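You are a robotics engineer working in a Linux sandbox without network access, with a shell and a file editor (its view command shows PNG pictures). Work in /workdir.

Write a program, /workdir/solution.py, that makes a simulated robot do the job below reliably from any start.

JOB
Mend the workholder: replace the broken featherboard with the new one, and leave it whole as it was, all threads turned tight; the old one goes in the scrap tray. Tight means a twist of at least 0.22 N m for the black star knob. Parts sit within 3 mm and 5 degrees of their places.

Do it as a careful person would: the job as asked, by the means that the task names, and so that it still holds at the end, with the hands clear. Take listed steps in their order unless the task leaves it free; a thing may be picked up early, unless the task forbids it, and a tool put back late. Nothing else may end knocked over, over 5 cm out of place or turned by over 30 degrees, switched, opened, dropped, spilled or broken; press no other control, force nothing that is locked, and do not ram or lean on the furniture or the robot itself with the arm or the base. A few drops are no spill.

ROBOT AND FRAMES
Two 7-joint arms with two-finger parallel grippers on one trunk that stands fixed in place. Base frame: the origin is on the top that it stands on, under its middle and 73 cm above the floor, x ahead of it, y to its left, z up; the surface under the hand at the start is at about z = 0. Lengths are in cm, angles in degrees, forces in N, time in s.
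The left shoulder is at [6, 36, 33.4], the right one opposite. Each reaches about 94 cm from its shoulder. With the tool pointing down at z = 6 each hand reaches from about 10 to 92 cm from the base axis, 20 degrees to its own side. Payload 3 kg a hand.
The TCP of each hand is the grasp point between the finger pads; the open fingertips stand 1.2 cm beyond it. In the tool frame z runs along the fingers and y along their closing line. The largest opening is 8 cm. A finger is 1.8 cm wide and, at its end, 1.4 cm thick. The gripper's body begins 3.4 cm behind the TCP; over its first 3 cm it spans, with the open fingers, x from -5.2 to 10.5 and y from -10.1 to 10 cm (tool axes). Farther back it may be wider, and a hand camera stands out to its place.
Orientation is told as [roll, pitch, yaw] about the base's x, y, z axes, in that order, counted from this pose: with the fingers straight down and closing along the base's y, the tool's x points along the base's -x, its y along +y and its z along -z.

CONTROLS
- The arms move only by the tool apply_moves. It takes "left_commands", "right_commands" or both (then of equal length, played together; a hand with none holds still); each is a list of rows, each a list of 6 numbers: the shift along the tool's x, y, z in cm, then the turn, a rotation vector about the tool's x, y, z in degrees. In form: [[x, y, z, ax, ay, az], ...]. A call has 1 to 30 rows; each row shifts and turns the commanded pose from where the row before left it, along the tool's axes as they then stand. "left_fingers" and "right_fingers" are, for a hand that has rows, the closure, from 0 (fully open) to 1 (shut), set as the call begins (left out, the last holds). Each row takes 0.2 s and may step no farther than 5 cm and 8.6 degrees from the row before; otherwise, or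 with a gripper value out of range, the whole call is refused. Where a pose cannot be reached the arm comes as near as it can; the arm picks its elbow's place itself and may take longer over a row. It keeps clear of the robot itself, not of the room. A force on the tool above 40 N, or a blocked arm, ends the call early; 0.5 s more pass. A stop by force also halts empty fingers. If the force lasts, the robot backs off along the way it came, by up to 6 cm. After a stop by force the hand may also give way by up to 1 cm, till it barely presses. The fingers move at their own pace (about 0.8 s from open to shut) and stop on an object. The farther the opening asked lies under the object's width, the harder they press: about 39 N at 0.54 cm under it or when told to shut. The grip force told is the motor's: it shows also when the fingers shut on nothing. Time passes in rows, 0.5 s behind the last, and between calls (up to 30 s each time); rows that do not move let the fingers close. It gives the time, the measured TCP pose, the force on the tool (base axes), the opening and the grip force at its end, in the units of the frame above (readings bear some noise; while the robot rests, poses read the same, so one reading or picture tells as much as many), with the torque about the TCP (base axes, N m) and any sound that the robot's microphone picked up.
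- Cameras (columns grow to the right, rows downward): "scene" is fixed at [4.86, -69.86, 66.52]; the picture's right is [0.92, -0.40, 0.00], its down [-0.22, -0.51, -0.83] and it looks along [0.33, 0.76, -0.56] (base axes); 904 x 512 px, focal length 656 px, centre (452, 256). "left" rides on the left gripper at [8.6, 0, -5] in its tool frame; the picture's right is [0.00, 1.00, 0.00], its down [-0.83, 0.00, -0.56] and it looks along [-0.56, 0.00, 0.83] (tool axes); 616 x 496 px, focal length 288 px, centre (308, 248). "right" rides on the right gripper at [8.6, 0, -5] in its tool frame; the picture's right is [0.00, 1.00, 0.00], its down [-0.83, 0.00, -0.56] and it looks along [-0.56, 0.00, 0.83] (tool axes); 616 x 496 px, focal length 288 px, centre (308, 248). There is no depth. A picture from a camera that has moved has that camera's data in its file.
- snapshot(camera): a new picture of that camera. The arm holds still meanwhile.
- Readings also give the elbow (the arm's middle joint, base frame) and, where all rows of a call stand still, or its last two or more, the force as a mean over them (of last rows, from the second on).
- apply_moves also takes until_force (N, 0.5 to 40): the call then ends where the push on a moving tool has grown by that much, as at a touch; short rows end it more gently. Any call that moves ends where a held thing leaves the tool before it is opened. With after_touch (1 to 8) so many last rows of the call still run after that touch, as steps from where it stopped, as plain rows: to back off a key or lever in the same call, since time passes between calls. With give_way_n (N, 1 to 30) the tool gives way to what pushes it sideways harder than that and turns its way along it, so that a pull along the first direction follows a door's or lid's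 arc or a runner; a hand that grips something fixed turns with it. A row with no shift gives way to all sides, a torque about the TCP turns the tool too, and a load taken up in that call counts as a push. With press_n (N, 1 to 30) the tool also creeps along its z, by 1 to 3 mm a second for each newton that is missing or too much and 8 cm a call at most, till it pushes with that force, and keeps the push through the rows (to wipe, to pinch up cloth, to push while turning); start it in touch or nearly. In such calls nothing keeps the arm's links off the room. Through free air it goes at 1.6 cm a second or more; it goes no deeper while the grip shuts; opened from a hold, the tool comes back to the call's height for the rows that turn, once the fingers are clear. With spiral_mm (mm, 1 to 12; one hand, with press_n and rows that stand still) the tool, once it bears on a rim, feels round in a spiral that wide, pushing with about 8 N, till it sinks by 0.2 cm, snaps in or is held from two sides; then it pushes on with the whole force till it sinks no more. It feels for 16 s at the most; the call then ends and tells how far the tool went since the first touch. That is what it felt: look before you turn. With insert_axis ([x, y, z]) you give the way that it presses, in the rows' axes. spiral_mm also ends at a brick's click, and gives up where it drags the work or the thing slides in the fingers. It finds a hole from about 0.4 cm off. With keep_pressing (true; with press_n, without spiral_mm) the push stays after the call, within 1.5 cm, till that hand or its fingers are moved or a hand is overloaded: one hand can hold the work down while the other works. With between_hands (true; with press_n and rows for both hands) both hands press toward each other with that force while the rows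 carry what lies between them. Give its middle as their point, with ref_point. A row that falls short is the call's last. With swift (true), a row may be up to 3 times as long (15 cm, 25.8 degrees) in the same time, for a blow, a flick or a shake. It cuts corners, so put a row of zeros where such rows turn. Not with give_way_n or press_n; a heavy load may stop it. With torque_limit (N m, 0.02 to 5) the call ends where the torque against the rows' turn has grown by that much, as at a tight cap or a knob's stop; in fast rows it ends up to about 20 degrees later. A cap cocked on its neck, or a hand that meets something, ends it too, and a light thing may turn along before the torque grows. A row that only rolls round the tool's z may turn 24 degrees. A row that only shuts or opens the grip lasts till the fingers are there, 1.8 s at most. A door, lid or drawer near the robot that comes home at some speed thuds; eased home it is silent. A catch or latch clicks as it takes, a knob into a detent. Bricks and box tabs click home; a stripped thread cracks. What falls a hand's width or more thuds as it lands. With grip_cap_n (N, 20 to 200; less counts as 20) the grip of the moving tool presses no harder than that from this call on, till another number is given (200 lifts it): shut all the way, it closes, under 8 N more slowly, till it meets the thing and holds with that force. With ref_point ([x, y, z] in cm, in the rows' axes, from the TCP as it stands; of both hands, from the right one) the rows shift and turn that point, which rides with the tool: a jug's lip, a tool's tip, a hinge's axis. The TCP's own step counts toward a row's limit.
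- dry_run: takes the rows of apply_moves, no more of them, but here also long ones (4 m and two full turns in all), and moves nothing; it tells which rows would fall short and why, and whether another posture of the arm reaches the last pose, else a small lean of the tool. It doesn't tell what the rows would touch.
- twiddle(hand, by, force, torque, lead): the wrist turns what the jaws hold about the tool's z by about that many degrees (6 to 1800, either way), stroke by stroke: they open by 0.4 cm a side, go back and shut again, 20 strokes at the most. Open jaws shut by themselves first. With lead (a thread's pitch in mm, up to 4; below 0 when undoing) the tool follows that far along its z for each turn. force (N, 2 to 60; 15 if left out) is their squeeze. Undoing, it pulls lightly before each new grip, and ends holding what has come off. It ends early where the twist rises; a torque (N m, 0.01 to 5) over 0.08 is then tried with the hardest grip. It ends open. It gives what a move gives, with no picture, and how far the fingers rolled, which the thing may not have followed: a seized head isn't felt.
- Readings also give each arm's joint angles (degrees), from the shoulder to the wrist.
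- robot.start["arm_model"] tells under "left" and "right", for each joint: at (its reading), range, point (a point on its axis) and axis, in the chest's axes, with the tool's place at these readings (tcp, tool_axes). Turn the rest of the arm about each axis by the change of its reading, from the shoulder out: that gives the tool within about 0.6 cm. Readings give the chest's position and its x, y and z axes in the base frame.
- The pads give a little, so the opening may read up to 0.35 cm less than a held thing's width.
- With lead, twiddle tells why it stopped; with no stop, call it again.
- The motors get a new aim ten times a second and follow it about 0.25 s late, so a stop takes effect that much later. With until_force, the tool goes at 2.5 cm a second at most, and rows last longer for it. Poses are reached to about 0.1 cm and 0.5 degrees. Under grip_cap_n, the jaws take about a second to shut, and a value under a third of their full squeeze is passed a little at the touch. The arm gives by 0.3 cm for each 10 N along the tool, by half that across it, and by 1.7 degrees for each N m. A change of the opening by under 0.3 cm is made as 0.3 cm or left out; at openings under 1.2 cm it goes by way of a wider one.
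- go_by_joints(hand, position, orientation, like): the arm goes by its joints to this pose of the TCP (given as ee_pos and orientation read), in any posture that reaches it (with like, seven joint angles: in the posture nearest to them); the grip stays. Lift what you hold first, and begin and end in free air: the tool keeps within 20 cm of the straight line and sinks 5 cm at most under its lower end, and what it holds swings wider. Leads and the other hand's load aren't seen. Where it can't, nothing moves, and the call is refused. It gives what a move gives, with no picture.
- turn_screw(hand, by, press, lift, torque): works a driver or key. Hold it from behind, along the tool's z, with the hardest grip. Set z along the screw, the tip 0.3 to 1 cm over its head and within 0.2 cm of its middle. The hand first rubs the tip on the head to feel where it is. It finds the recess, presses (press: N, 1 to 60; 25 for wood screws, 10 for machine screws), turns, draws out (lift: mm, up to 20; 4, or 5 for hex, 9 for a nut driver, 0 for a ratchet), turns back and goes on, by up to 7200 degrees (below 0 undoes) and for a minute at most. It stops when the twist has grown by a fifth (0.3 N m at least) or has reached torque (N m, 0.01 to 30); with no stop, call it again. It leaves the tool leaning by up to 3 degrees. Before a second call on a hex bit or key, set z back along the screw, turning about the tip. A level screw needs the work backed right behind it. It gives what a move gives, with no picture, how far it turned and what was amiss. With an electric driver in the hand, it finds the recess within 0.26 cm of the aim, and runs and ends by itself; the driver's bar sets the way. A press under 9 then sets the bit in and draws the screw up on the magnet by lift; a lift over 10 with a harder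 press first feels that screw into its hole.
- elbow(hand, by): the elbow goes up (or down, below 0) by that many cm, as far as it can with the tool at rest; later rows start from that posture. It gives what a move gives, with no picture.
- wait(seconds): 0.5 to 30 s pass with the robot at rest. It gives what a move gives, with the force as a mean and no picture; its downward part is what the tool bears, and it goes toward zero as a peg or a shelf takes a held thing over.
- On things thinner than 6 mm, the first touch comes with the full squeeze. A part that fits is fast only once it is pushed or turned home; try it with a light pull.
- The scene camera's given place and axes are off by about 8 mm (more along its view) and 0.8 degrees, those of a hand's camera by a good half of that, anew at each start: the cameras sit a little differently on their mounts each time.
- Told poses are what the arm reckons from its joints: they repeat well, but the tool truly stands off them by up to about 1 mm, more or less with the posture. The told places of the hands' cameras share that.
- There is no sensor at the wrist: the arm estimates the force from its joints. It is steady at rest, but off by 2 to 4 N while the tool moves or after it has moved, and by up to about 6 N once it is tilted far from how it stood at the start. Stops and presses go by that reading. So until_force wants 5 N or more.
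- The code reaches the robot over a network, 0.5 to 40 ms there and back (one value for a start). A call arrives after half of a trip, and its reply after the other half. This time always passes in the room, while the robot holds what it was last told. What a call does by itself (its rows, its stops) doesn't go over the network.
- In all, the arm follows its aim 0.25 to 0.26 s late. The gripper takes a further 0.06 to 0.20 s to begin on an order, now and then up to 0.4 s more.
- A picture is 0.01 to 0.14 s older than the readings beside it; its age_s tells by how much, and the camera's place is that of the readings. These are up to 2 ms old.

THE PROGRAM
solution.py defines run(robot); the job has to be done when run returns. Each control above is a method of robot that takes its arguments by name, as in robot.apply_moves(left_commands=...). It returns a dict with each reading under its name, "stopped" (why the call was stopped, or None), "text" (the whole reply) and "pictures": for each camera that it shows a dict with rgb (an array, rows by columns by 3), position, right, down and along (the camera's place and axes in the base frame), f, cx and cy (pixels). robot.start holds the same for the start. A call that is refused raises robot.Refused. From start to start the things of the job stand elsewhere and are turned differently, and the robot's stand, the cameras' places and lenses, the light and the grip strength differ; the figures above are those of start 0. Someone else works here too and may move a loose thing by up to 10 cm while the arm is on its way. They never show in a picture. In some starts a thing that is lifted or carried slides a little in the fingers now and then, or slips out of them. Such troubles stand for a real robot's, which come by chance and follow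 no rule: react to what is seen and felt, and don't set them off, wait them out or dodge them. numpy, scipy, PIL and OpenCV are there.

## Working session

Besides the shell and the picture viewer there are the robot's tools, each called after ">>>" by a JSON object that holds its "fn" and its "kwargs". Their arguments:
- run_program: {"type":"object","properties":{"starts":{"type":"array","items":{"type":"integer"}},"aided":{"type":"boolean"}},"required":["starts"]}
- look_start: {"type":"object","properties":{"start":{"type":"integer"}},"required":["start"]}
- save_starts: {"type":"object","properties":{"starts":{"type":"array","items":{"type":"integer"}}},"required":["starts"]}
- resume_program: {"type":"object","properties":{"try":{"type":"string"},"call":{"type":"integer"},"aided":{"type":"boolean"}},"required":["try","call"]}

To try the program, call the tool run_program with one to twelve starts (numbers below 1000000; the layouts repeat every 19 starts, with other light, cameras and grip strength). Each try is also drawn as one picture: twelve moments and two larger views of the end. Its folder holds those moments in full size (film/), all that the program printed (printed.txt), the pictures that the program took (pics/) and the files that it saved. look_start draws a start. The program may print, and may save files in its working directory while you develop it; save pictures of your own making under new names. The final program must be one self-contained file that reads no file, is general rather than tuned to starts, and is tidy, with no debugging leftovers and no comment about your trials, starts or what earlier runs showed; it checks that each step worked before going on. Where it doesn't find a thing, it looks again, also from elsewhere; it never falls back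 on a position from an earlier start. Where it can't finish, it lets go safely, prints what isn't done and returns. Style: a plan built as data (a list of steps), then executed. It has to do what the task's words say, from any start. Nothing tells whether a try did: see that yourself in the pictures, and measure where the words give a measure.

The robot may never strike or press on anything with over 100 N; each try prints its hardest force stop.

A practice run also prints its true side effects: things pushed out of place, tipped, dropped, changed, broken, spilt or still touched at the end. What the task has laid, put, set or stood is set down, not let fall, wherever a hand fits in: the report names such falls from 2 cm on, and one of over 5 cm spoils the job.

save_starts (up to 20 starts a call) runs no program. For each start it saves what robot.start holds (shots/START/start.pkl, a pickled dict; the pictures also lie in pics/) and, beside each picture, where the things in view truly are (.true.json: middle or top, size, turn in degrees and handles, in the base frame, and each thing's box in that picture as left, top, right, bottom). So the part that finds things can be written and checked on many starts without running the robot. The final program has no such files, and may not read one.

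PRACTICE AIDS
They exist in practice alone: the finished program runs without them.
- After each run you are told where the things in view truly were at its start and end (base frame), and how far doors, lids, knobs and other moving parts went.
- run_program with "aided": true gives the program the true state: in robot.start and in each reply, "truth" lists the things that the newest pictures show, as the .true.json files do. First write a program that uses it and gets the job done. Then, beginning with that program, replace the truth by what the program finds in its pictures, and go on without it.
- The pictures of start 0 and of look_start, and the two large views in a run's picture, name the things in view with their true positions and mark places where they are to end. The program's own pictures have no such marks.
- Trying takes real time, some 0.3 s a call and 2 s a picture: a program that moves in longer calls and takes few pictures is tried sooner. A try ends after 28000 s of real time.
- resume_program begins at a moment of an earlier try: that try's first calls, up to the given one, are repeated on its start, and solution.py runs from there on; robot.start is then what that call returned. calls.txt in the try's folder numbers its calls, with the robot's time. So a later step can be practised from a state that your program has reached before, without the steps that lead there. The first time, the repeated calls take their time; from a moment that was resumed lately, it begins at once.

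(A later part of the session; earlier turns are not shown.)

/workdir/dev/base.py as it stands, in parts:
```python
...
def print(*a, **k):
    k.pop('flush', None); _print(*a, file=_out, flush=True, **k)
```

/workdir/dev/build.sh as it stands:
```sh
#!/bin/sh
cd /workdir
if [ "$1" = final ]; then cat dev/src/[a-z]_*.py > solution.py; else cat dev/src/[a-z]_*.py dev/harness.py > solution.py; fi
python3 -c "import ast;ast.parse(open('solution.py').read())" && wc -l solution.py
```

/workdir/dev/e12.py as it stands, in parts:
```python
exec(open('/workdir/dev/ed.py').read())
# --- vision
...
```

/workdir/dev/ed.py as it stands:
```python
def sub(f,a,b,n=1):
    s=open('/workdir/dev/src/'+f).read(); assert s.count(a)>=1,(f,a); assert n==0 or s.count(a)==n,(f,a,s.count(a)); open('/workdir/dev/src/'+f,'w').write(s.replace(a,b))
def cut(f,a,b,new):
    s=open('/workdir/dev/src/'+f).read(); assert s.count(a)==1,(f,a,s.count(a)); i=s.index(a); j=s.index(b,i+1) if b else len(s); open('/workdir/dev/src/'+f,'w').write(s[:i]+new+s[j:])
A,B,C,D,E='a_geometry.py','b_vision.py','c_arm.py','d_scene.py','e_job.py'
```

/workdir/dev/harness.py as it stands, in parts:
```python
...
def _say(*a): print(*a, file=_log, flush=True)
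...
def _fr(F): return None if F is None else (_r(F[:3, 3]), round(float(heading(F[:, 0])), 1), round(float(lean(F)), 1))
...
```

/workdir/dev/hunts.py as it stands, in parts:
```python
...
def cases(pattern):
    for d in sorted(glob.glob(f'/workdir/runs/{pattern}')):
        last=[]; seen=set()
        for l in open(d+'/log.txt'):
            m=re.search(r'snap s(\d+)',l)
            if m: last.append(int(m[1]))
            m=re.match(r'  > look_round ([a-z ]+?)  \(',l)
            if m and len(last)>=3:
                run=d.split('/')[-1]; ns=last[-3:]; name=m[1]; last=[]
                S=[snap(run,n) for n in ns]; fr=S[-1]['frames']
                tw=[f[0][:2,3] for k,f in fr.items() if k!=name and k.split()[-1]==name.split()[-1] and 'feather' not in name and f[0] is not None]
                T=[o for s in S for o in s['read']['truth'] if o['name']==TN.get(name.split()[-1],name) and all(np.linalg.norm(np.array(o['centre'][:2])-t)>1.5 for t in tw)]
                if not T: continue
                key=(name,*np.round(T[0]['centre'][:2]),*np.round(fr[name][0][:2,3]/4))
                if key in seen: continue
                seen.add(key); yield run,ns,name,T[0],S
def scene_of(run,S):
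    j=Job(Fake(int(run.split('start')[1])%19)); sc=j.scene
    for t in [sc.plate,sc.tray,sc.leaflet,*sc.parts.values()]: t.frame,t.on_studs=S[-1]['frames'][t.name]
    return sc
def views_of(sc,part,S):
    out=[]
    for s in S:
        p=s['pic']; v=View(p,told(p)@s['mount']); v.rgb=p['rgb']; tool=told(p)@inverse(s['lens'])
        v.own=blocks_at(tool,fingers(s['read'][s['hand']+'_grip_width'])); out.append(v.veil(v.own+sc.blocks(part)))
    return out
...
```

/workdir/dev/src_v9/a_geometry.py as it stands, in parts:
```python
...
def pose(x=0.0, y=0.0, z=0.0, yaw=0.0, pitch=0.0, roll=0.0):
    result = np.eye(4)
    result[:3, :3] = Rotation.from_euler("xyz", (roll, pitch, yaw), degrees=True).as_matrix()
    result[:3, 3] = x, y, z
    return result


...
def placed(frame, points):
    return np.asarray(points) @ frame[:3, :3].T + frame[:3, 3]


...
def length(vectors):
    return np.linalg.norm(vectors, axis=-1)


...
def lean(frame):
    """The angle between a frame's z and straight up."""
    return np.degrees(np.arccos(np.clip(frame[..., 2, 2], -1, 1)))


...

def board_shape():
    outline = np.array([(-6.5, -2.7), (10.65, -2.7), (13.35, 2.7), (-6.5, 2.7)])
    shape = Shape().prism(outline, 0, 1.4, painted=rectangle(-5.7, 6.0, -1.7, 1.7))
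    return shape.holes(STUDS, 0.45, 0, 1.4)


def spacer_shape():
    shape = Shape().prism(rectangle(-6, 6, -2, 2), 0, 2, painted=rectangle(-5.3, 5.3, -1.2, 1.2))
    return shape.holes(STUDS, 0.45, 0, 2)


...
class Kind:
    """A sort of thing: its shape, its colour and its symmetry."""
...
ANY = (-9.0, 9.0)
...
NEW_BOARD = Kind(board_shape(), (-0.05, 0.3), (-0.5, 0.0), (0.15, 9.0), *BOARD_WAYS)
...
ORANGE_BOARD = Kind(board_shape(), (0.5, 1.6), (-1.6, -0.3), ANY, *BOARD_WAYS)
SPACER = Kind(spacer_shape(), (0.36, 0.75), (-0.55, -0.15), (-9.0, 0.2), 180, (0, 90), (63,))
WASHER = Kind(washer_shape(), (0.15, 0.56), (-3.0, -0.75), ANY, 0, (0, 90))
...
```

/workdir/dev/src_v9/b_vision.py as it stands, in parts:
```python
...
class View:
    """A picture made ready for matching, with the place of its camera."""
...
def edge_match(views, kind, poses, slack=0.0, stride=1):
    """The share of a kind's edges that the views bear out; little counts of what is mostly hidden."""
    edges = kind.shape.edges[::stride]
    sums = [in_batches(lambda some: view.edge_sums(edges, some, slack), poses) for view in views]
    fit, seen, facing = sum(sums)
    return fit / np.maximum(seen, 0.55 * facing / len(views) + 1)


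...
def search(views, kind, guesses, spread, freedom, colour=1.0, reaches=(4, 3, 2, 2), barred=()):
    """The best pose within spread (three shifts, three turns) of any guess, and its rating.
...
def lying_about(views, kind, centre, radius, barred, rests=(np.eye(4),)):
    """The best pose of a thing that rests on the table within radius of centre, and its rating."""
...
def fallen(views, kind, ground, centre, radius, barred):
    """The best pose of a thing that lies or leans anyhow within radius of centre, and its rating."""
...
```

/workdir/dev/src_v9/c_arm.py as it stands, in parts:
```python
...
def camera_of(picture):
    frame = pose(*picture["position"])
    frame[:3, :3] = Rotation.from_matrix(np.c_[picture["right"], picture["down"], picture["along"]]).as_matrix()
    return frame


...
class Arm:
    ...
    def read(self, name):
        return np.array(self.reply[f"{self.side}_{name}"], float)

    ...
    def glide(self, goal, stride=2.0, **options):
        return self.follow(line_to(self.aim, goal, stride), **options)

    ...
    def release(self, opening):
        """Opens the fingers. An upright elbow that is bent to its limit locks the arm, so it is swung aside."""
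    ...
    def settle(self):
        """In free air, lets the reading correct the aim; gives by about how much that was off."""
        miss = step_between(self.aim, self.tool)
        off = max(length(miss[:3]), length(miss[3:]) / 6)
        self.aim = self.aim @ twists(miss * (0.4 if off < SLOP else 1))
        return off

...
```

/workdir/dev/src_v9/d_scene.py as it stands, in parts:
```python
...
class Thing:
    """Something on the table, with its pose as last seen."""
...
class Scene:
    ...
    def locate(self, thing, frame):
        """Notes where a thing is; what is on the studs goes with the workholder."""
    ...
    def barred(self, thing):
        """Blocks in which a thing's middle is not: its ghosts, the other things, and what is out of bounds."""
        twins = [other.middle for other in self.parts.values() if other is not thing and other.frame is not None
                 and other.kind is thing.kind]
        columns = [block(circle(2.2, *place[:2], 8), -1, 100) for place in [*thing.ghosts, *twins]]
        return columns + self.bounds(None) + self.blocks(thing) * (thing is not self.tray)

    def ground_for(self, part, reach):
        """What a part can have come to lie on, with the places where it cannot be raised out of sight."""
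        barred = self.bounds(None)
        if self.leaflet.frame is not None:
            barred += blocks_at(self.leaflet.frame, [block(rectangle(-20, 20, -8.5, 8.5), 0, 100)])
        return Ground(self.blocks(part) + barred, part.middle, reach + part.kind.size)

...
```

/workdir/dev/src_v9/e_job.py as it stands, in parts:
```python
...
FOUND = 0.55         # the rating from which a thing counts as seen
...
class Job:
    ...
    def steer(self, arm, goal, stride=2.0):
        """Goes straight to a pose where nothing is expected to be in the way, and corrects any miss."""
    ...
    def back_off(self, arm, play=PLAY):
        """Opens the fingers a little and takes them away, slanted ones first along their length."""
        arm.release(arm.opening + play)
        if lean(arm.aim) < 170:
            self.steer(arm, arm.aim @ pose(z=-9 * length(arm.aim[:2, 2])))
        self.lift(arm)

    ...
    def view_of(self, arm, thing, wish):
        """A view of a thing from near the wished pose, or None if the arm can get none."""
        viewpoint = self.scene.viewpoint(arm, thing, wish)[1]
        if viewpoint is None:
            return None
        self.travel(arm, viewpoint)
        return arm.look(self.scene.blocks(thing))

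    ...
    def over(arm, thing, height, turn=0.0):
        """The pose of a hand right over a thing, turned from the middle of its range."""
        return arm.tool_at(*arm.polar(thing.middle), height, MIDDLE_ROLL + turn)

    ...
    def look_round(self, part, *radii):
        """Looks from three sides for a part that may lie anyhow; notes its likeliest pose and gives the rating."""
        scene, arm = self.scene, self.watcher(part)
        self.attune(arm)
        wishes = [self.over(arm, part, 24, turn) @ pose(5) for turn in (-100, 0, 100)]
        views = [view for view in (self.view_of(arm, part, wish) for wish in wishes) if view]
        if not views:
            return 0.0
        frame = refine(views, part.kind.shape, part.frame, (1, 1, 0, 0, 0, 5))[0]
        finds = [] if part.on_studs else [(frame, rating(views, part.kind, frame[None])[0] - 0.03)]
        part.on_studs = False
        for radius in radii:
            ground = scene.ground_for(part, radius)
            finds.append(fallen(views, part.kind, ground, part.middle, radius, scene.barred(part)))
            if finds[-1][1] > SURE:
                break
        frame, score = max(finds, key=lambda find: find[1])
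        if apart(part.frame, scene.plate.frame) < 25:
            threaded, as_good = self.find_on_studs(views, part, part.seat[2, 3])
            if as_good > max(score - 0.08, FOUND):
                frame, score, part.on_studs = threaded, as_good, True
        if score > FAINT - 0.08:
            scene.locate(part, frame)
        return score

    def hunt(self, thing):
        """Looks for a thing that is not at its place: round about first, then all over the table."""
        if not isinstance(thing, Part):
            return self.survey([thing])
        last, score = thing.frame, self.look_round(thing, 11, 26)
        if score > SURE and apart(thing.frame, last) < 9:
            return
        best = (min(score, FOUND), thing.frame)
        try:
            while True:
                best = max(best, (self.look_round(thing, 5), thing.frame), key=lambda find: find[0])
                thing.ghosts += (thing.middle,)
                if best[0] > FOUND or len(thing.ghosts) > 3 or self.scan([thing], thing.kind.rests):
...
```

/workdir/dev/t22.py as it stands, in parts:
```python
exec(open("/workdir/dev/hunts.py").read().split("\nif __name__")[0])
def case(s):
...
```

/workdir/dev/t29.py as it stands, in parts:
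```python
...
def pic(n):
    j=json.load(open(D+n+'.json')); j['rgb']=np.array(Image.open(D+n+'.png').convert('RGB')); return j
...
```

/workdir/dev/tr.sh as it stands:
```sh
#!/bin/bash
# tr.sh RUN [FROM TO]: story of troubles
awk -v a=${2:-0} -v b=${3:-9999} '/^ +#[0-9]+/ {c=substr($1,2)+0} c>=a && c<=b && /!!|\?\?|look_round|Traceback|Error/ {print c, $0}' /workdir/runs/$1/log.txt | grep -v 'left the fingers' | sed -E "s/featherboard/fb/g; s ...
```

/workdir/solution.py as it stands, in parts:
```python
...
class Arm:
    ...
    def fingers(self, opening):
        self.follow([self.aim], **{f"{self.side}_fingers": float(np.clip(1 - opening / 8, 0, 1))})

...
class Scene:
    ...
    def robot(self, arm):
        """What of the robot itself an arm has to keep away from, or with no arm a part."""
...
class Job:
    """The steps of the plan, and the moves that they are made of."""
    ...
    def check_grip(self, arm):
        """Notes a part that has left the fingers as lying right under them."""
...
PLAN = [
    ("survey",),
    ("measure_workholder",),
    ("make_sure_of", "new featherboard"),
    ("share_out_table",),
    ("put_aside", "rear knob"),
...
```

```bash
cd /workdir && python3 - <<'E'
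exec(open('dev/ed.py').read())
sub(B if 'def board_shape' in open('dev/src/'+B).read() else A,'''def spacer_shape():''','''def tip_shape():
    """The slanted end of a featherboard, which alone shows which way up it lies."""
    shape = board_shape()
    shape.edges = shape.edges[shape.edges[:, 0, 0] > 10.7]
    return shape


def spacer_shape():''')
f=B if 'SPACER = Kind' in open('dev/src/'+B).read() else A
sub(f,'''SPACER = Kind(''','''BOARD_TIP = Kind(tip_shape(), ANY, ANY, ANY)
SPACER = Kind(''')
sub(E,'''            scene.locate(part, frame)
        return score
''','''            scene.locate(part, frame)
        if score > FOUND and part.kind in (NEW_BOARD, ORANGE_BOARD) and not part.on_studs:
            self.see_way_up(arm, part, views)
        return score

    def see_way_up(self, arm, board, views):
        """Notes which face of a board lies on top, with more views of its tip till that is plain."""
        ways = np.array([board.frame, board.frame @ pose(z=1.4, roll=180)])
        tip = Thing(board.name, BOARD_TIP, board.frame)
        for turn in (0, 90, -90):
            if np.ptp(edge_match(views, BOARD_TIP, ways, 0.15)) < 0.25:
                view = self.view_of(arm, tip, self.over(arm, tip, 18, turn))
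                views = views + [view] if view else views
        board.frame = ways[np.argmax(edge_match(views, BOARD_TIP, ways, 0.15) + 0.05 * ways[:, 2, 2])]
''')
sub(E,'''        """Opens the fingers a little and takes them away, slanted ones first along their length."""
        arm.release(arm.opening + play)
        if lean(arm.aim) < 170:
            self.steer(arm, arm.aim @ pose(z=-9 * length(arm.aim[:2, 2])))
''','''        """Opens the fingers a little and takes them away, slanted ones first along their length as far as they can."""
        arm.release(arm.opening + play)
        if lean(arm.aim) < 170:
            arm.glide(arm.aim @ pose(z=-9 * length(arm.aim[:2, 2])))
            arm.settle()
''')
E
dev/build.sh dev; sed -n 1,30p dev/plansim.py | cut -c1-200
cat >> dev/t29.py <<'E'
if 'BOARD_TIP' in ns:
    up=l@pose(z=1.4,roll=180); ways=np.array([up,l])
    for sl in (0,0.15,0.3): print('tip',sl,edge_match(views,BOARD_TIP,ways,sl))
    told=camera_of(pic('304_left')); v=View(pic('304_left'),told@mount)
    f,s=lying_about([v],ORANGE_BOARD,np.array([22,6,0.]),10,[]); print(f[:3,3],s)
    for sl in (0,0.15,0.3): print('tip 304',sl,edge_match([v],BOARD_TIP,np.array([f,f@pose(z=1.4,roll=180)]),sl))
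E
cat dev/src/[a-e]_*.py > /tmp/cur.py; python3 dev/t29.py /tmp/cur.py | tail -8; ls runs | sed 's/_start.*//' | uniq | tr '\n' ' '
```

```text
2143 solution.py
import glob,sys,pickle,re,time,ast
exec(''.join(open(f).read() for f in sorted(glob.glob('/workdir/dev/src/[a-e]_*.py'))))
np.set_printoptions(precision=1,suppress=True,linewidth=220)
L=pickle.load(open('/workdir/dev/lay.pkl','rb')); L[16]['scrap tray']=([27,18,0],-90)
class Fake:
    Refused=RuntimeError
    def __init__(s,n): s.start=pickle.load(open(f'/workdir/shots/{n}/start.pkl','rb'))
def setup(n):
    j=Job(Fake(n)); sc=j.scene; t=L[n]
    f=lambda k:pose(*t[k][0][:2],0,t[k][1])
    sc.locate(sc.plate,f('walnut spacer')); sc.leaflet.frame=f('featherboard leaflet'); sc.tray.frame=f('scrap tray')@pose(yaw=90)
    sc.parts['new featherboard'].frame=f('new featherboard')@pose(-3.4)
    return j
def drawmap(sc,marks=()):
    im=np.full((330,260,3),255,'u1'); P=lambda p:(np.c_[(p[:,0]+15)*2.4,(80-p[:,1])*2.4]).astype('i4')
    for t in [sc.plate,sc.leaflet,sc.tray,*sc.parts.values()]:
        if t.frame is None or t.on_studs: continue
        pts=t.kind.shape.points(t.frame) if t is not sc.leaflet else placed(t.frame,at_height(rectangle(-21,21,-9.6,9.6),0))
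        col={'o':(0,140,255),'n':(0,200,200),'s':(0,0,160),'w':(0,120,0)}.get(t.name[0],(0,0,0))
        cv2.polylines(im,[cv2.convexHull(P(pts))],True,col)
    for c,r in (((0,0),7),((6,36),9),((6,-36),9)): cv2.polylines(im,[P(circle(r,*c))],True,(128,128,128))
    cv2.polylines(im,[P(placed(sc.plate.frame,at_height(rectangle(-58,80,-46,39),0)))],True,(255,0,0))
    return im
def sim(n):
    j=setup(n); sc=j.scene; out=[]; t0=time.process_time(); im=None
    holds=[sc.holds(p,p.frame,True) for p in sc.parts.values() if p.on_studs]
    costs=[sum(min([h.cost for h in s if h.arm is a],default=NO_WAY) for s in holds) for a in j.arms]
    a=j.arms[int(np.argmin(costs))]; a.calibrated=True; sc.measurer=a
    sc.reserve([p for p in sc.parts.values() if p.on_studs and p.kind is not OLD_BOARD])
    for step in PLAN:
180 [17.35 13.13  1.4 ] [0.95972611] [np.float64(0.84), np.float64(0.79), np.float64(0.63)]
tip 0 [0.73729597 0.        ]
tip 0.15 [0.84170003 0.00796482]
tip 0.3 [0.86264244 0.02986808]
[ 2.23499490e+01  6.17934886e+00 -1.13553708e-10] 0.9563944980977466
tip 304 0 [0.86601307 0.01808279]
tip 304 0.15 [0.92941176 0.13420479]
tip 304 0.3 [0.9372549  0.25272331]
002 003 004 005 006 007 008 009 010 011 012 013 014 015 016 017 018 019 020 021 022 023 024 025 026 027 028 029 030 031 032 033 034 035 036 037 038 039 040 
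```

```bash
cd /workdir && cat > dev/t30.py <<'E'
import sys
__name__='x'
exec(open('/workdir/dev/hunts.py').read())
k,n=int(sys.argv[1]),int(sys.argv[2])
for i,(run,ns,name,T,S) in enumerate(c for c in cases('0[123]*_start*') if re.search('orange|new',c[2])):
    if i%n!=k: continue
    try:
        sc=scene_of(run,S); p=sc.parts[name]; V=views_of(sc,p,S)
    except Exception as e: continue
    f,s=fallen(V,p.kind,sc.ground_for(p,11),p.middle,11,sc.barred(p))
    e=np.linalg.norm(placed(f,p.kind.middle)-T['centre'])
    if s<FOUND or e>1.5: continue
    ways=np.array([f,f@pose(z=1.4,roll=180)]); m=edge_match(V,BOARD_TIP,ways,0.15)
    pick=ways[np.argmax(m+0.05*ways[:,2,2])]
    print(run,name[:3],'s %.2f e %.1f true %3.0f found %3.0f pick %3.0f tip %.2f %.2f'%(s,e,T['tilt'],lean(f),lean(pick),*m),'MORE'*int(np.ptp(m)<0.25),'WRONG'*int(abs(lean(pick)-T['tilt'])>30),flush=True)
E
nproc; for k in 0 1 2 3; do (OMP_NUM_THREADS=1 timeout 400 python3 dev/t30.py $k 4 > /tmp/t30_$k.txt 2>&1 &) ; done; sleep 5; while pgrep -f t30.py >/dev/null; do sleep 3; done; cat /tmp/t30_*.txt | sort
```

```text
2
                                                    ~~~~~^^^^^^^^^^^^^^^^^^
                                                    ~~~~~^^^^^^^^^^^^^^^^^^
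                                                    ~~~~~^^^^^^^^^^^^^^^^^^
                                                    ~~~~~^^^^^^^^^^^^^^^^^^
                               ~~~~~~~~~^^^^^^^^^^^^^^^^^^^^^^^^^^^^^^^^^^^^^^^^^^^^^^^^^^^^^^^^^^^^^^^^^^^^
                               ~~~~~~~~~^^^^^^^^^^^^^^^^^^^^^^^^^^^^^^^^^^^^^^^^^^^^^^^^^^^^^^^^^^^^^^^^^^^^
                               ~~~~~~~~~^^^^^^^^^^^^^^^^^^^^^^^^^^^^^^^^^^^^^^^^^^^^^^^^^^^^^^^^^^^^^^^^^^^^
                               ~~~~~~~~~^^^^^^^^^^^^^^^^^^^^^^^^^^^^^^^^^^^^^^^^^^^^^^^^^^^^^^^^^^^^^^^^^^^^
    for i,(run,ns,name,T,S) in enumerate(c for c in cases('0[123]*_start*') if re.search('orange|new',c[2])):
    for i,(run,ns,name,T,S) in enumerate(c for c in cases('0[123]*_start*') if re.search('orange|new',c[2])):
    for i,(run,ns,name,T,S) in enumerate(c for c in cases('0[123]*_start*') if re.search('orange|new',c[2])):
    for i,(run,ns,name,T,S) in enumerate(c for c in cases('0[123]*_start*') if re.search('orange|new',c[2])):
    for i,(run,ns,name,T,S) in enumerate(c for c in cases('0[123]*_start*') if re.search('orange|new',c[2])):
    for i,(run,ns,name,T,S) in enumerate(c for c in cases('0[123]*_start*') if re.search('orange|new',c[2])):
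    for i,(run,ns,name,T,S) in enumerate(c for c in cases('0[123]*_start*') if re.search('orange|new',c[2])):
    for i,(run,ns,name,T,S) in enumerate(c for c in cases('0[123]*_start*') if re.search('orange|new',c[2])):
  File "/workdir/dev/t30.py", line 5, in <genexpr>
  File "/workdir/dev/t30.py", line 5, in <genexpr>
  File "/workdir/dev/t30.py", line 5, in <genexpr>
  File "/workdir/dev/t30.py", line 5, in <genexpr>
  File "/workdir/dev/t30.py", line 5, in <module>
  File "/workdir/dev/t30.py", line 5, in <module>
  File "/workdir/dev/t30.py", line 5, in <module>
  File "/workdir/dev/t30.py", line 5, in <module>
  File "<string>", line 9, in cases
  File "<string>", line 9, in cases
  File "<string>", line 9, in cases
  File "<string>", line 9, in cases
011_start4 ora s 0.94 e 0.2 true   0 found   1 pick   1 tip 0.94 0.20  
012_start12 new s 0.95 e 0.1 true   0 found   0 pick   0 tip 0.97 0.23  
012_start13 new s 0.94 e 0.1 true   0 found   0 pick   0 tip 0.98 0.13  
012_start13 ora s 0.95 e 0.1 true   0 found   0 pick   0 tip 0.94 0.09  
012_start3 ora s 0.95 e 0.1 true   0 found   0 pick   0 tip 0.92 0.06  
012_start4 new s 0.92 e 0.4 true   0 found   0 pick   0 tip 0.98 0.20  
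FileNotFoundError: [Errno 2] No such file or directory: '/workdir/runs/013_start12/log.txt'
FileNotFoundError: [Errno 2] No such file or directory: '/workdir/runs/013_start12/log.txt'
FileNotFoundError: [Errno 2] No such file or directory: '/workdir/runs/013_start12/log.txt'
FileNotFoundError: [Errno 2] No such file or directory: '/workdir/runs/013_start12/log.txt'
Traceback (most recent call last):
Traceback (most recent call last):
Traceback (most recent call last):
Traceback (most recent call last):
```

```bash
cd /workdir && sed -i "s/        last=\[\]; seen=set()/        last=[]; seen=set()\n        if not os.path.exists(d+'\/log.txt') or not os.path.exists(d+'\/s000.pkl'): continue/" dev/hunts.py && rm /tmp/t30_*; for k in 0 1; do (OMP_NUM_THREADS=1 timeout 300 python3 dev/t30.py $k 2 > /tmp/t30_$k.txt 2>&1 &) ; done; sleep 5; while pgrep -f "python3 dev/t30.py" >/dev/null; do sleep 3; done; cat /tmp/t30_*.txt | sort
```

```text
011_start4 ora s 0.94 e 0.2 true   0 found   1 pick   1 tip 0.94 0.20  
012_start12 new s 0.95 e 0.1 true   0 found   0 pick   0 tip 0.97 0.23  
012_start13 new s 0.94 e 0.1 true   0 found   0 pick   0 tip 0.98 0.13  
012_start13 ora s 0.95 e 0.1 true   0 found   0 pick   0 tip 0.94 0.09  
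012_start3 ora s 0.95 e 0.1 true   0 found   0 pick   0 tip 0.92 0.06  
012_start4 new s 0.92 e 0.4 true   0 found   0 pick   0 tip 0.98 0.20  
017_start5 new s 0.92 e 0.1 true   0 found   0 pick   0 tip 0.96 0.08  
017_start5 new s 0.92 e 0.1 true 180 found 180 pick 180 tip 0.98 0.10  
017_start5 new s 0.94 e 0.1 true 180 found 180 pick 180 tip 0.96 0.09  
017_start5 new s 0.94 e 0.2 true 180 found 180 pick 180 tip 0.98 0.14  
017_start5 new s 0.95 e 0.1 true   0 found   0 pick   0 tip 0.98 0.15  
017_start5 new s 0.98 e 0.1 true 180 found 180 pick 180 tip 0.98 0.16  
017_start6 new s 0.94 e 0.2 true   0 found   0 pick   0 tip 0.97 0.09  
017_start6 new s 0.94 e 0.2 true 180 found 180 pick 180 tip 0.97 0.08  
017_start8 new s 0.93 e 0.1 true   0 found   0 pick   0 tip 0.97 0.11  
017_start8 new s 0.97 e 0.1 true 180 found 180 pick 180 tip 0.98 0.09  
018_start14 new s 0.94 e 0.0 true 161 found 161 pick 161 tip 0.95 0.34  
018_start14 new s 0.96 e 0.1 true   0 found   0 pick   0 tip 0.95 0.11  
018_start3 new s 0.96 e 0.0 true 180 found 180 pick 180 tip 0.99 0.32  
018_start3 new s 0.96 e 0.1 true 180 found 180 pick 180 tip 0.96 0.28  
018_start3 ora s 0.94 e 0.0 true   0 found   0 pick   0 tip 0.91 0.10  
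```

```bash
cd /workdir && cat > dev/inj_side.py <<'E'

_state = {"drop": None, "lied": False}
_bring = Job.bring_over
def _bring_over(self, arm, target, places):
    place = _bring(self, arm, target, places)
    if arm.part.name == _state["drop"] and target == "table" and not arm.stopover:
        _state["drop"] = None
        _say("!! INJECT drop")
        arm.fingers(8); arm.fingers(0)
        self.check_grip(arm)
    return place
Job.bring_over = _bring_over
_way = Job.see_way_up
def _see_way_up(self, arm, board, views):
    _way(self, arm, board, views)
    _say("!! way up", _fr(board.frame))
    if not _state["lied"] and board.kind is ORANGE_BOARD:
        _state["lied"] = True
        board.frame = board.frame @ pose(z=1.4, roll=180)
        _say("!! INJECT wrong side")
Job.see_way_up = _see_way_up
_run2 = run
def run(robot):
    if length(np.subtract(robot.start["pictures"]["left"]["position"], (40.28, 28.99, 40.17))) > 0.1:
        _state["drop"] = "orange featherboard"
        del PLAN[10:-1]
    _run2(robot)
E
dev/build.sh dev && cat dev/inj_side.py >> solution.py && python3 -m py_compile solution.py && awk 'length > 120' dev/src/*.py | wc -l
```

```text
2143 solution.py
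0
```

>>> {"fn": "run_program", "kwargs": {"starts": [318,300,301,308,311,313,315,317], "aided": true}}

```text
start 318: the program ran to its end; ended at 1004 s after 441 calls; force stops 0; side effects: none; picture: runs/041_start318/film.png
truly, at the start (base frame, cm): new featherboard middle [24.4, -13.5, 0.7], turned -65.0 degrees; walnut spacer middle [40.5, 5.5, 4.2], turned -90.0 degrees; orange featherboard middle [40.5, 2.1, 5.9], turned -90.0 degrees; thick brass washer middle [40.5, 9.5, 7.0], turned -90.0 degrees; thick brass washer middle [40.5, 1.5, 7.0], turned -90.0 degrees; black star knob middle [40.5, 9.5, 8.7], turned -90.0 degrees; black star knob middle [40.5, 1.5, 8.7], turned -90.0 degrees; broken featherboard middle [40.5, 2.1, 2.5], turned -90.0 degrees; feather scrap top [40.0, 35.0, 0.4], turned -91.0 degrees; scrap tray middle [40.0, 35.0, 1.5], turned -91.0 degrees; featherboard leaflet middle [66.6, 7.5, 13.3], turned -88.0 degrees
truly, at the end (base frame, cm): new featherboard middle [40.4, 2.0, 2.5], turned -91.0 degrees; walnut spacer middle [40.5, 5.6, 4.2], turned -89.0 degrees; orange featherboard middle [40.4, 2.0, 5.9], turned -90.0 degrees; thick brass washer middle [40.5, 9.4, 7.0], turned -91.0 degrees; thick brass washer middle [40.6, 1.5, 7.0], turned -91.0 degrees; black star knob middle [40.5, 9.5, 8.7], turned 118.0 degrees; black star knob middle [40.5, 1.5, 8.7], turned -121.0 degrees; broken featherboard middle [39.8, 34.8, 1.1], turned 179.0 degrees; feather scrap top [40.0, 35.0, 0.4], turned -91.0 degrees
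The workholder is mended.

start 300: the program ran to its end; ended at 684 s after 313 calls; force stops 0; side effects: none; picture: runs/041_start300/film.png
truly, at the start (base frame, cm): new featherboard middle [37.3, -0.7, 0.7], turned 31.0 degrees; walnut spacer middle [40.5, 25.5, 4.2], turned -90.0 degrees; orange featherboard middle [40.5, 22.1, 5.9], turned -90.0 degrees; thick brass washer middle [40.5, 29.5, 7.0], turned -90.0 degrees; thick brass washer middle [40.5, 21.5, 7.0], turned -90.0 degrees; black star knob middle [40.5, 29.5, 8.7], turned -90.0 degrees; black star knob middle [40.5, 21.5, 8.7], turned -90.0 degrees; broken featherboard middle [40.5, 22.1, 2.5], turned -90.0 degrees; feather scrap top [30.1, 55.0, 0.4], turned -114.0 degrees; featherboard leaflet middle [65.1, 11.2, 13.3], turned -91.0 degrees; scrap tray middle [30.1, 55.0, 1.5], turned -114.0 degrees
truly, at the end (base frame, cm): new featherboard middle [37.3, -0.7, 0.7], turned 31.0 degrees; walnut spacer middle [46.5, 44.4, 1.0], turned -120.0 degrees; orange featherboard middle [18.6, -1.0, 0.7], turned -90.0 degrees; thick brass washer middle [32.6, -13.8, 0.4], turned 89.0 degrees; thick brass washer middle [32.6, 4.4, 0.4], turned -90.0 degrees; black star knob middle [40.6, -11.6, 1.4], turned -29.0 degrees; black star knob middle [40.5, 64.4, 1.4], turned 150.0 degrees; broken featherboard middle [40.5, 22.1, 2.5], turned -90.0 degrees; feather scrap top [30.1, 55.0, 0.4], turned -114.0 degrees
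The workholder is mended.

start 301: the program ran to its end; ended at 634 s after 277 calls; force stops 0; side effects: none; picture: runs/041_start301/film.png
truly, at the start (base frame, cm): new featherboard middle [28.1, -30.0, 0.7], turned 82.0 degrees; walnut spacer middle [40.5, -4.5, 4.2], turned -90.0 degrees; orange featherboard middle [40.5, -7.9, 5.9], turned -90.0 degrees; thick brass washer middle [40.5, -0.5, 7.0], turned -90.0 degrees; thick brass washer middle [40.5, -8.5, 7.0], turned -90.0 degrees; black star knob middle [40.5, -0.5, 8.7], turned -90.0 degrees; black star knob middle [40.5, -8.5, 8.7], turned -90.0 degrees; broken featherboard middle [40.5, -7.9, 2.5], turned -90.0 degrees; feather scrap top [27.0, 20.4, 0.4], turned -77.0 degrees; featherboard leaflet middle [60.7, -9.7, 13.3], turned -84.0 degrees; scrap tray middle [27.0, 20.4, 1.5], turned -77.0 degrees
truly, at the end (base frame, cm): new featherboard middle [28.1, -30.0, 0.7], turned 82.0 degrees; walnut spacer middle [24.6, -3.4, 1.0], turned -90.0 degrees; orange featherboard middle [41.5, -47.4, 0.7], turned 44.0 degrees; thick brass washer middle [38.6, -29.6, 0.4], turned -81.0 degrees; thick brass washer middle [46.5, 16.3, 0.4], turned -99.0 degrees; black star knob middle [40.5, 10.4, 1.4], turned 30.0 degrees; black star knob middle [32.5, 10.4, 1.4], turned 31.0 degrees; broken featherboard middle [40.5, -7.9, 2.5], turned -90.0 degrees; feather scrap top [27.0, 20.4, 0.4], turned -77.0 degrees
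The workholder is mended.

start 308: the program ran to its end; ended at 789 s after 317 calls; force stops 0; side effects: none; picture: runs/041_start308/film.png
truly, at the start (base frame, cm): new featherboard middle [11.6, 14.8, 0.7], turned 51.0 degrees; walnut spacer middle [25.5, 3.5, 4.2], turned -135.0 degrees; orange featherboard middle [23.0, 1.1, 5.9], turned -135.0 degrees; thick brass washer middle [28.3, 6.4, 7.0], turned -135.0 degrees; black star knob middle [28.3, 6.4, 8.7], turned -135.0 degrees; black star knob middle [22.6, 0.7, 8.7], turned -135.0 degrees; broken featherboard middle [23.0, 1.1, 2.5], turned -135.0 degrees; feather scrap top [42.5, 27.6, 0.4], turned -165.0 degrees; featherboard leaflet middle [44.9, -12.9, 13.3], turned -135.0 degrees; scrap tray middle [42.5, 27.6, 1.5], turned -165.0 degrees
truly, at the end (base frame, cm): new featherboard middle [11.6, 14.8, 0.7], turned 51.0 degrees; walnut spacer middle [28.9, 26.9, 1.0], turned -75.0 degrees; orange featherboard middle [59.4, 22.1, 0.7], turned -75.0 degrees; thick brass washer middle [22.1, -17.0, 0.4], turned -143.0 degrees; thick brass washer middle [23.1, 18.6, 0.4], turned -142.0 degrees; black star knob middle [42.0, 8.4, 1.4], turned -75.0 degrees; black star knob middle [50.3, 11.4, 1.4], turned -13.0 degrees; broken featherboard middle [23.1, 1.1, 2.5], turned -135.0 degrees; feather scrap top [42.5, 27.6, 0.4], turned -165.0 degrees
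The workholder is mended.

start 311: the program ran to its end; ended at 569 s after 241 calls; force stops 1, the hardest at 40 N; side effects: none; picture: runs/041_start311/film.png
truly, at the start (base frame, cm): new featherboard middle [20.7, 11.6, 0.7], turned 50.0 degrees; walnut spacer middle [35.5, 40.5, 4.2], turned -90.0 degrees; orange featherboard middle [35.5, 37.1, 5.9], turned -90.0 degrees; thick brass washer middle [35.5, 44.5, 7.0], turned -90.0 degrees; thick brass washer middle [35.5, 36.5, 7.0], turned -90.0 degrees; black star knob middle [35.5, 44.5, 8.7], turned -90.0 degrees; black star knob middle [35.5, 36.5, 8.7], turned -90.0 degrees; broken featherboard middle [35.5, 37.1, 2.5], turned -90.0 degrees; featherboard leaflet middle [59.1, 44.5, 13.3], turned -91.0 degrees; scrap tray middle [21.7, 65.9, 1.5], turned -56.0 degrees
truly, at the end (base frame, cm): new featherboard middle [20.7, 11.6, 0.7], turned 50.0 degrees; walnut spacer middle [39.4, 59.6, 1.0], turned 90.0 degrees; orange featherboard middle [32.7, 3.8, 0.7], turned -91.0 degrees; thick brass washer middle [41.4, 71.5, 0.4], turned -90.0 degrees; thick brass washer middle [29.4, 59.8, 0.4], turned 81.0 degrees; black star knob middle [25.4, 1.5, 1.4], turned -30.0 degrees; black star knob middle [35.3, 79.5, 1.4], turned -90.0 degrees; broken featherboard middle [35.4, 37.1, 2.5], turned -90.0 degrees; feather scrap top [21.7, 65.9, 0.4], turned -56.0 degrees
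The workholder is mended.

start 313: the program ran to its end; ended at 700 s after 289 calls; force stops 0; side effects: none; picture: runs/041_start313/film.png
truly, at the start (base frame, cm): new featherboard middle [19.6, -15.2, 0.7], turned 140.0 degrees; walnut spacer middle [32.5, 10.6, 4.2], turned -135.0 degrees; orange featherboard middle [30.1, 8.2, 5.9], turned -135.0 degrees; thick brass washer middle [35.4, 13.4, 7.0], turned -135.0 degrees; thick brass washer middle [29.7, 7.8, 7.0], turned -135.0 degrees; black star knob middle [35.4, 13.4, 8.7], turned -135.0 degrees; black star knob middle [29.7, 7.8, 8.7], turned -135.0 degrees; broken featherboard middle [30.1, 8.2, 2.5], turned -135.0 degrees; feather scrap top [52.6, 34.3, 0.4], turned -138.0 degrees; featherboard leaflet middle [51.9, -6.4, 13.3], turned -133.0 degrees; scrap tray middle [52.6, 34.3, 1.5], turned -138.0 degrees
truly, at the end (base frame, cm): new featherboard middle [19.6, -15.2, 0.7], turned 140.0 degrees; walnut spacer middle [45.9, 24.0, 1.0], turned -45.0 degrees; orange featherboard middle [71.3, 25.6, 0.7], turned 49.0 degrees; thick brass washer middle [13.3, 11.2, 0.4], turned 53.0 degrees; thick brass washer middle [33.2, 28.2, 0.4], turned -143.0 degrees; black star knob middle [27.5, 25.3, 1.4], turned -137.0 degrees; black star knob middle [30.3, 33.9, 1.4], turned -134.0 degrees; broken featherboard middle [30.1, 8.2, 2.5], turned -135.0 degrees; feather scrap top [52.6, 34.3, 0.4], turned -138.0 degrees
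The workholder is mended.

start 315: the program ran to its end; ended at 686 s after 296 calls; force stops 0; side effects: none; picture: runs/041_start315/film.png
truly, at the start (base frame, cm): new featherboard middle [27.7, 33.6, 0.7], turned 159.0 degrees; walnut spacer middle [53.7, 31.8, 4.2], turned -135.0 degrees; orange featherboard middle [51.3, 29.4, 5.9], turned -135.0 degrees; thick brass washer middle [56.6, 34.6, 7.0], turned -135.0 degrees; thick brass washer middle [50.9, 29.0, 7.0], turned -135.0 degrees; black star knob middle [56.6, 34.6, 8.7], turned -135.0 degrees; black star knob middle [50.9, 29.0, 8.7], turned -135.0 degrees; broken featherboard middle [51.3, 29.4, 2.5], turned -135.0 degrees; feather scrap top [71.9, 56.3, 0.4], turned -124.0 degrees; featherboard leaflet middle [62.4, 13.4, 13.3], turned -138.0 degrees
truly, at the end (base frame, cm): new featherboard middle [27.7, 33.6, 0.7], turned 159.0 degrees; walnut spacer middle [41.9, 42.6, 1.0], turned -135.0 degrees; orange featherboard middle [25.9, 0.6, 0.7], turned -109.0 degrees; thick brass washer middle [36.1, 16.9, 0.4], turned -136.0 degrees; thick brass washer middle [51.7, 60.9, 0.4], turned -135.0 degrees; black star knob middle [58.7, 48.0, 1.4], turned -16.0 degrees; black star knob middle [67.4, 45.5, 1.4], turned 44.0 degrees; broken featherboard middle [51.3, 29.4, 2.5], turned -135.0 degrees; feather scrap top [71.9, 56.3, 0.4], turned -124.0 degrees
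The workholder is mended.

start 317: the program ran to its end; ended at 523 s after 232 calls; force stops 0; side effects: none; picture: runs/041_start317/film.png
truly, at the start (base frame, cm): new featherboard middle [20.2, 20.1, 0.7], turned 46.0 degrees; walnut spacer middle [40.5, 45.5, 4.2], turned -90.0 degrees; orange featherboard middle [40.5, 42.1, 5.9], turned -90.0 degrees; thick brass washer middle [40.5, 49.5, 7.0], turned -90.0 degrees; thick brass washer middle [40.5, 41.5, 7.0], turned -90.0 degrees; black star knob middle [40.5, 49.5, 8.7], turned -90.0 degrees; black star knob middle [40.5, 41.5, 8.7], turned -90.0 degrees; broken featherboard middle [40.5, 42.1, 2.5], turned -90.0 degrees; feather scrap top [28.7, 73.4, 0.4], turned -78.0 degrees; featherboard leaflet middle [60.0, 40.4, 13.3], turned -95.0 degrees; scrap tray middle [28.7, 73.4, 1.5], turned -78.0 degrees
truly, at the end (base frame, cm): new featherboard middle [20.2, 20.1, 0.7], turned 46.0 degrees; walnut spacer middle [30.5, 60.5, 1.0], turned 0.0 degrees; orange featherboard middle [35.4, 8.5, 0.7], turned -88.0 degrees; thick brass washer middle [48.6, 70.6, 0.4], turned -99.0 degrees; thick brass washer middle [10.6, 70.5, 0.4], turned 81.0 degrees; black star knob middle [42.6, 64.7, 1.4], turned -86.0 degrees; black star knob middle [28.6, 8.6, 1.4], turned -91.0 degrees; broken featherboard middle [40.5, 42.1, 2.5], turned -90.0 degrees; feather scrap top [28.7, 73.4, 0.4], turned -78.0 degrees
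The workholder is mended.
```

```bash
cd /workdir; for s in 318 300 301 308 311 313 315 317; do echo "== $s"; W=170 dev/tr.sh 041_start$s; grep -n "left the fingers" runs/041_start$s/log.txt | cut -c1-120; grep -E "reach|falls? short|fell short" runs/041_start$s/log.txt | cut -c1-330 | head -6; done
```

```text
== 318
== 300
185 INJECT drop
193 way up [20.55 4.42 0] -89.9 0.0
193 INJECT wrong side
193 LR orange fb 0.95 False [20.55 4.42 1.4] -89.9 180.0
199 ?? crossing options 10 cost 0.97 legs 2
215 ?? crossing options 11 cost 1.05 legs 2
231 ?? crossing options 11 cost 1.05 legs 2
247 ?? crossing options 11 cost 1.05 legs 2
263 ?? crossing options 11 cost 1.05 legs 2
279 ?? crossing options 11 cost 1.05 legs 2
290 put_aside orange fb : the orange fb does not get to lie flat
296 way up [18.57 2.32 -0] -89.9 0.0
296 LR orange fb 0.95 False [18.57 2.32 -0] -89.9 0.0
261:!! TROUBLE in set_down left table  : the orange featherboard left the fingers
== 301
188 INJECT drop
196 way up [23.97 -1.68 -0] -85.2 0.0
196 INJECT wrong side
196 LR orange fb 0.94 False [23.97 -1.68 1.4] -85.2 180.0
234 way up [40.73 -49.6 1.4] 38.2 180.0
234 LR orange fb 0.94 False [40.73 -49.6 1.4] 38.2 180.0
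241 REFUSED go_by_joints it found no way there; nothing moved
259 way up [39.02 -49.73 0] 44.3 0.0
259 LR orange fb 0.94 False [39.02 -49.73 0] 44.3 0.0
264:!! TROUBLE in set_down left table  : the orange featherboard left the fingers
== 308
202 INJECT drop
210 way up [55.55 28.4 0] -77.5 0.0
210 INJECT wrong side
210 LR orange fb 0.94 False [55.55 28.4 1.4] -77.5 180.0
289 put_aside orange fb : the orange fb does not get to lie flat
295 way up [58.59 25.32 0] -75.4 0.0
295 LR orange fb 0.94 False [58.59 25.32 0] -75.4 0.0
285:!! TROUBLE in set_down left table  : the orange featherboard left the fingers
== 311
201 INJECT drop
209 way up [35.54 13.79 0] -99.5 0.0
209 INJECT wrong side
209 LR orange fb 0.95 False [35.54 13.79 1.4] -99.5 180.0
214 take orange fb table : the fingers did not get the orange fb or not it alone
223 way up [32.69 7.28 0] -90.7 0.0
223 LR orange fb 0.95 False [32.69 7.28 0] -90.7 0.0
278:!! TROUBLE in set_down left table  : the orange featherboard left the fingers
== 313
211 INJECT drop
219 way up [46.23 24.06 -0] -45.1 0.0
219 INJECT wrong side
219 LR orange fb 0.96 False [46.23 24.06 1.4] -45.1 180.0
271 way up [69.09 23.04 0] 48.4 0.0
271 LR orange fb 0.97 False [69.09 23.04 0] 48.4 0.0
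294:!! TROUBLE in set_down left table  : the orange featherboard left the fingers
368:!! TROUBLE in take orange featherboard table : the orange featherboard left the fingers
== 315
198 INJECT drop
206 way up [43.96 43.81 -0] 49 0.0
206 INJECT wrong side
206 LR orange fb 0.94 False [43.96 43.81 1.4] 49 180.0
211 REFUSED go_by_joints it found no way there; nothing moved
219 REFUSED go_by_joints it found no way there; nothing moved
244 way up [26.94 5.9 1.4] -148.4 180.0
244 LR orange fb 0.92 False [26.94 5.9 1.4] -148.4 180.0
254 REFUSED go_by_joints it found no way there; nothing moved
273 way up [26.85 3.77 0] -108.4 0.0
273 LR orange fb 0.93 False [26.85 3.77 0] -108.4 0.0
277:!! TROUBLE in set_down left table  : the orange featherboard left the fingers
      X ['right hand out of reach, approached as far as the arm can: row 4 (row 4: the arm is stretched; short by 0.7 cm and 0.0 degrees)']
== 317
194 INJECT drop
202 way up [38.67 17.18 -0] -89.9 0.0
202 INJECT wrong side
202 LR orange fb 0.94 False [38.67 17.18 1.4] -89.9 180.0
206 take orange fb table : something is in the way of the orange fb
215 way up [35.44 12.03 0] -87.9 0.0
215 LR orange fb 0.95 False [35.44 12.03 0] -87.9 0.0
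270:!! TROUBLE in set_down left table  : the orange featherboard left the fingers
```

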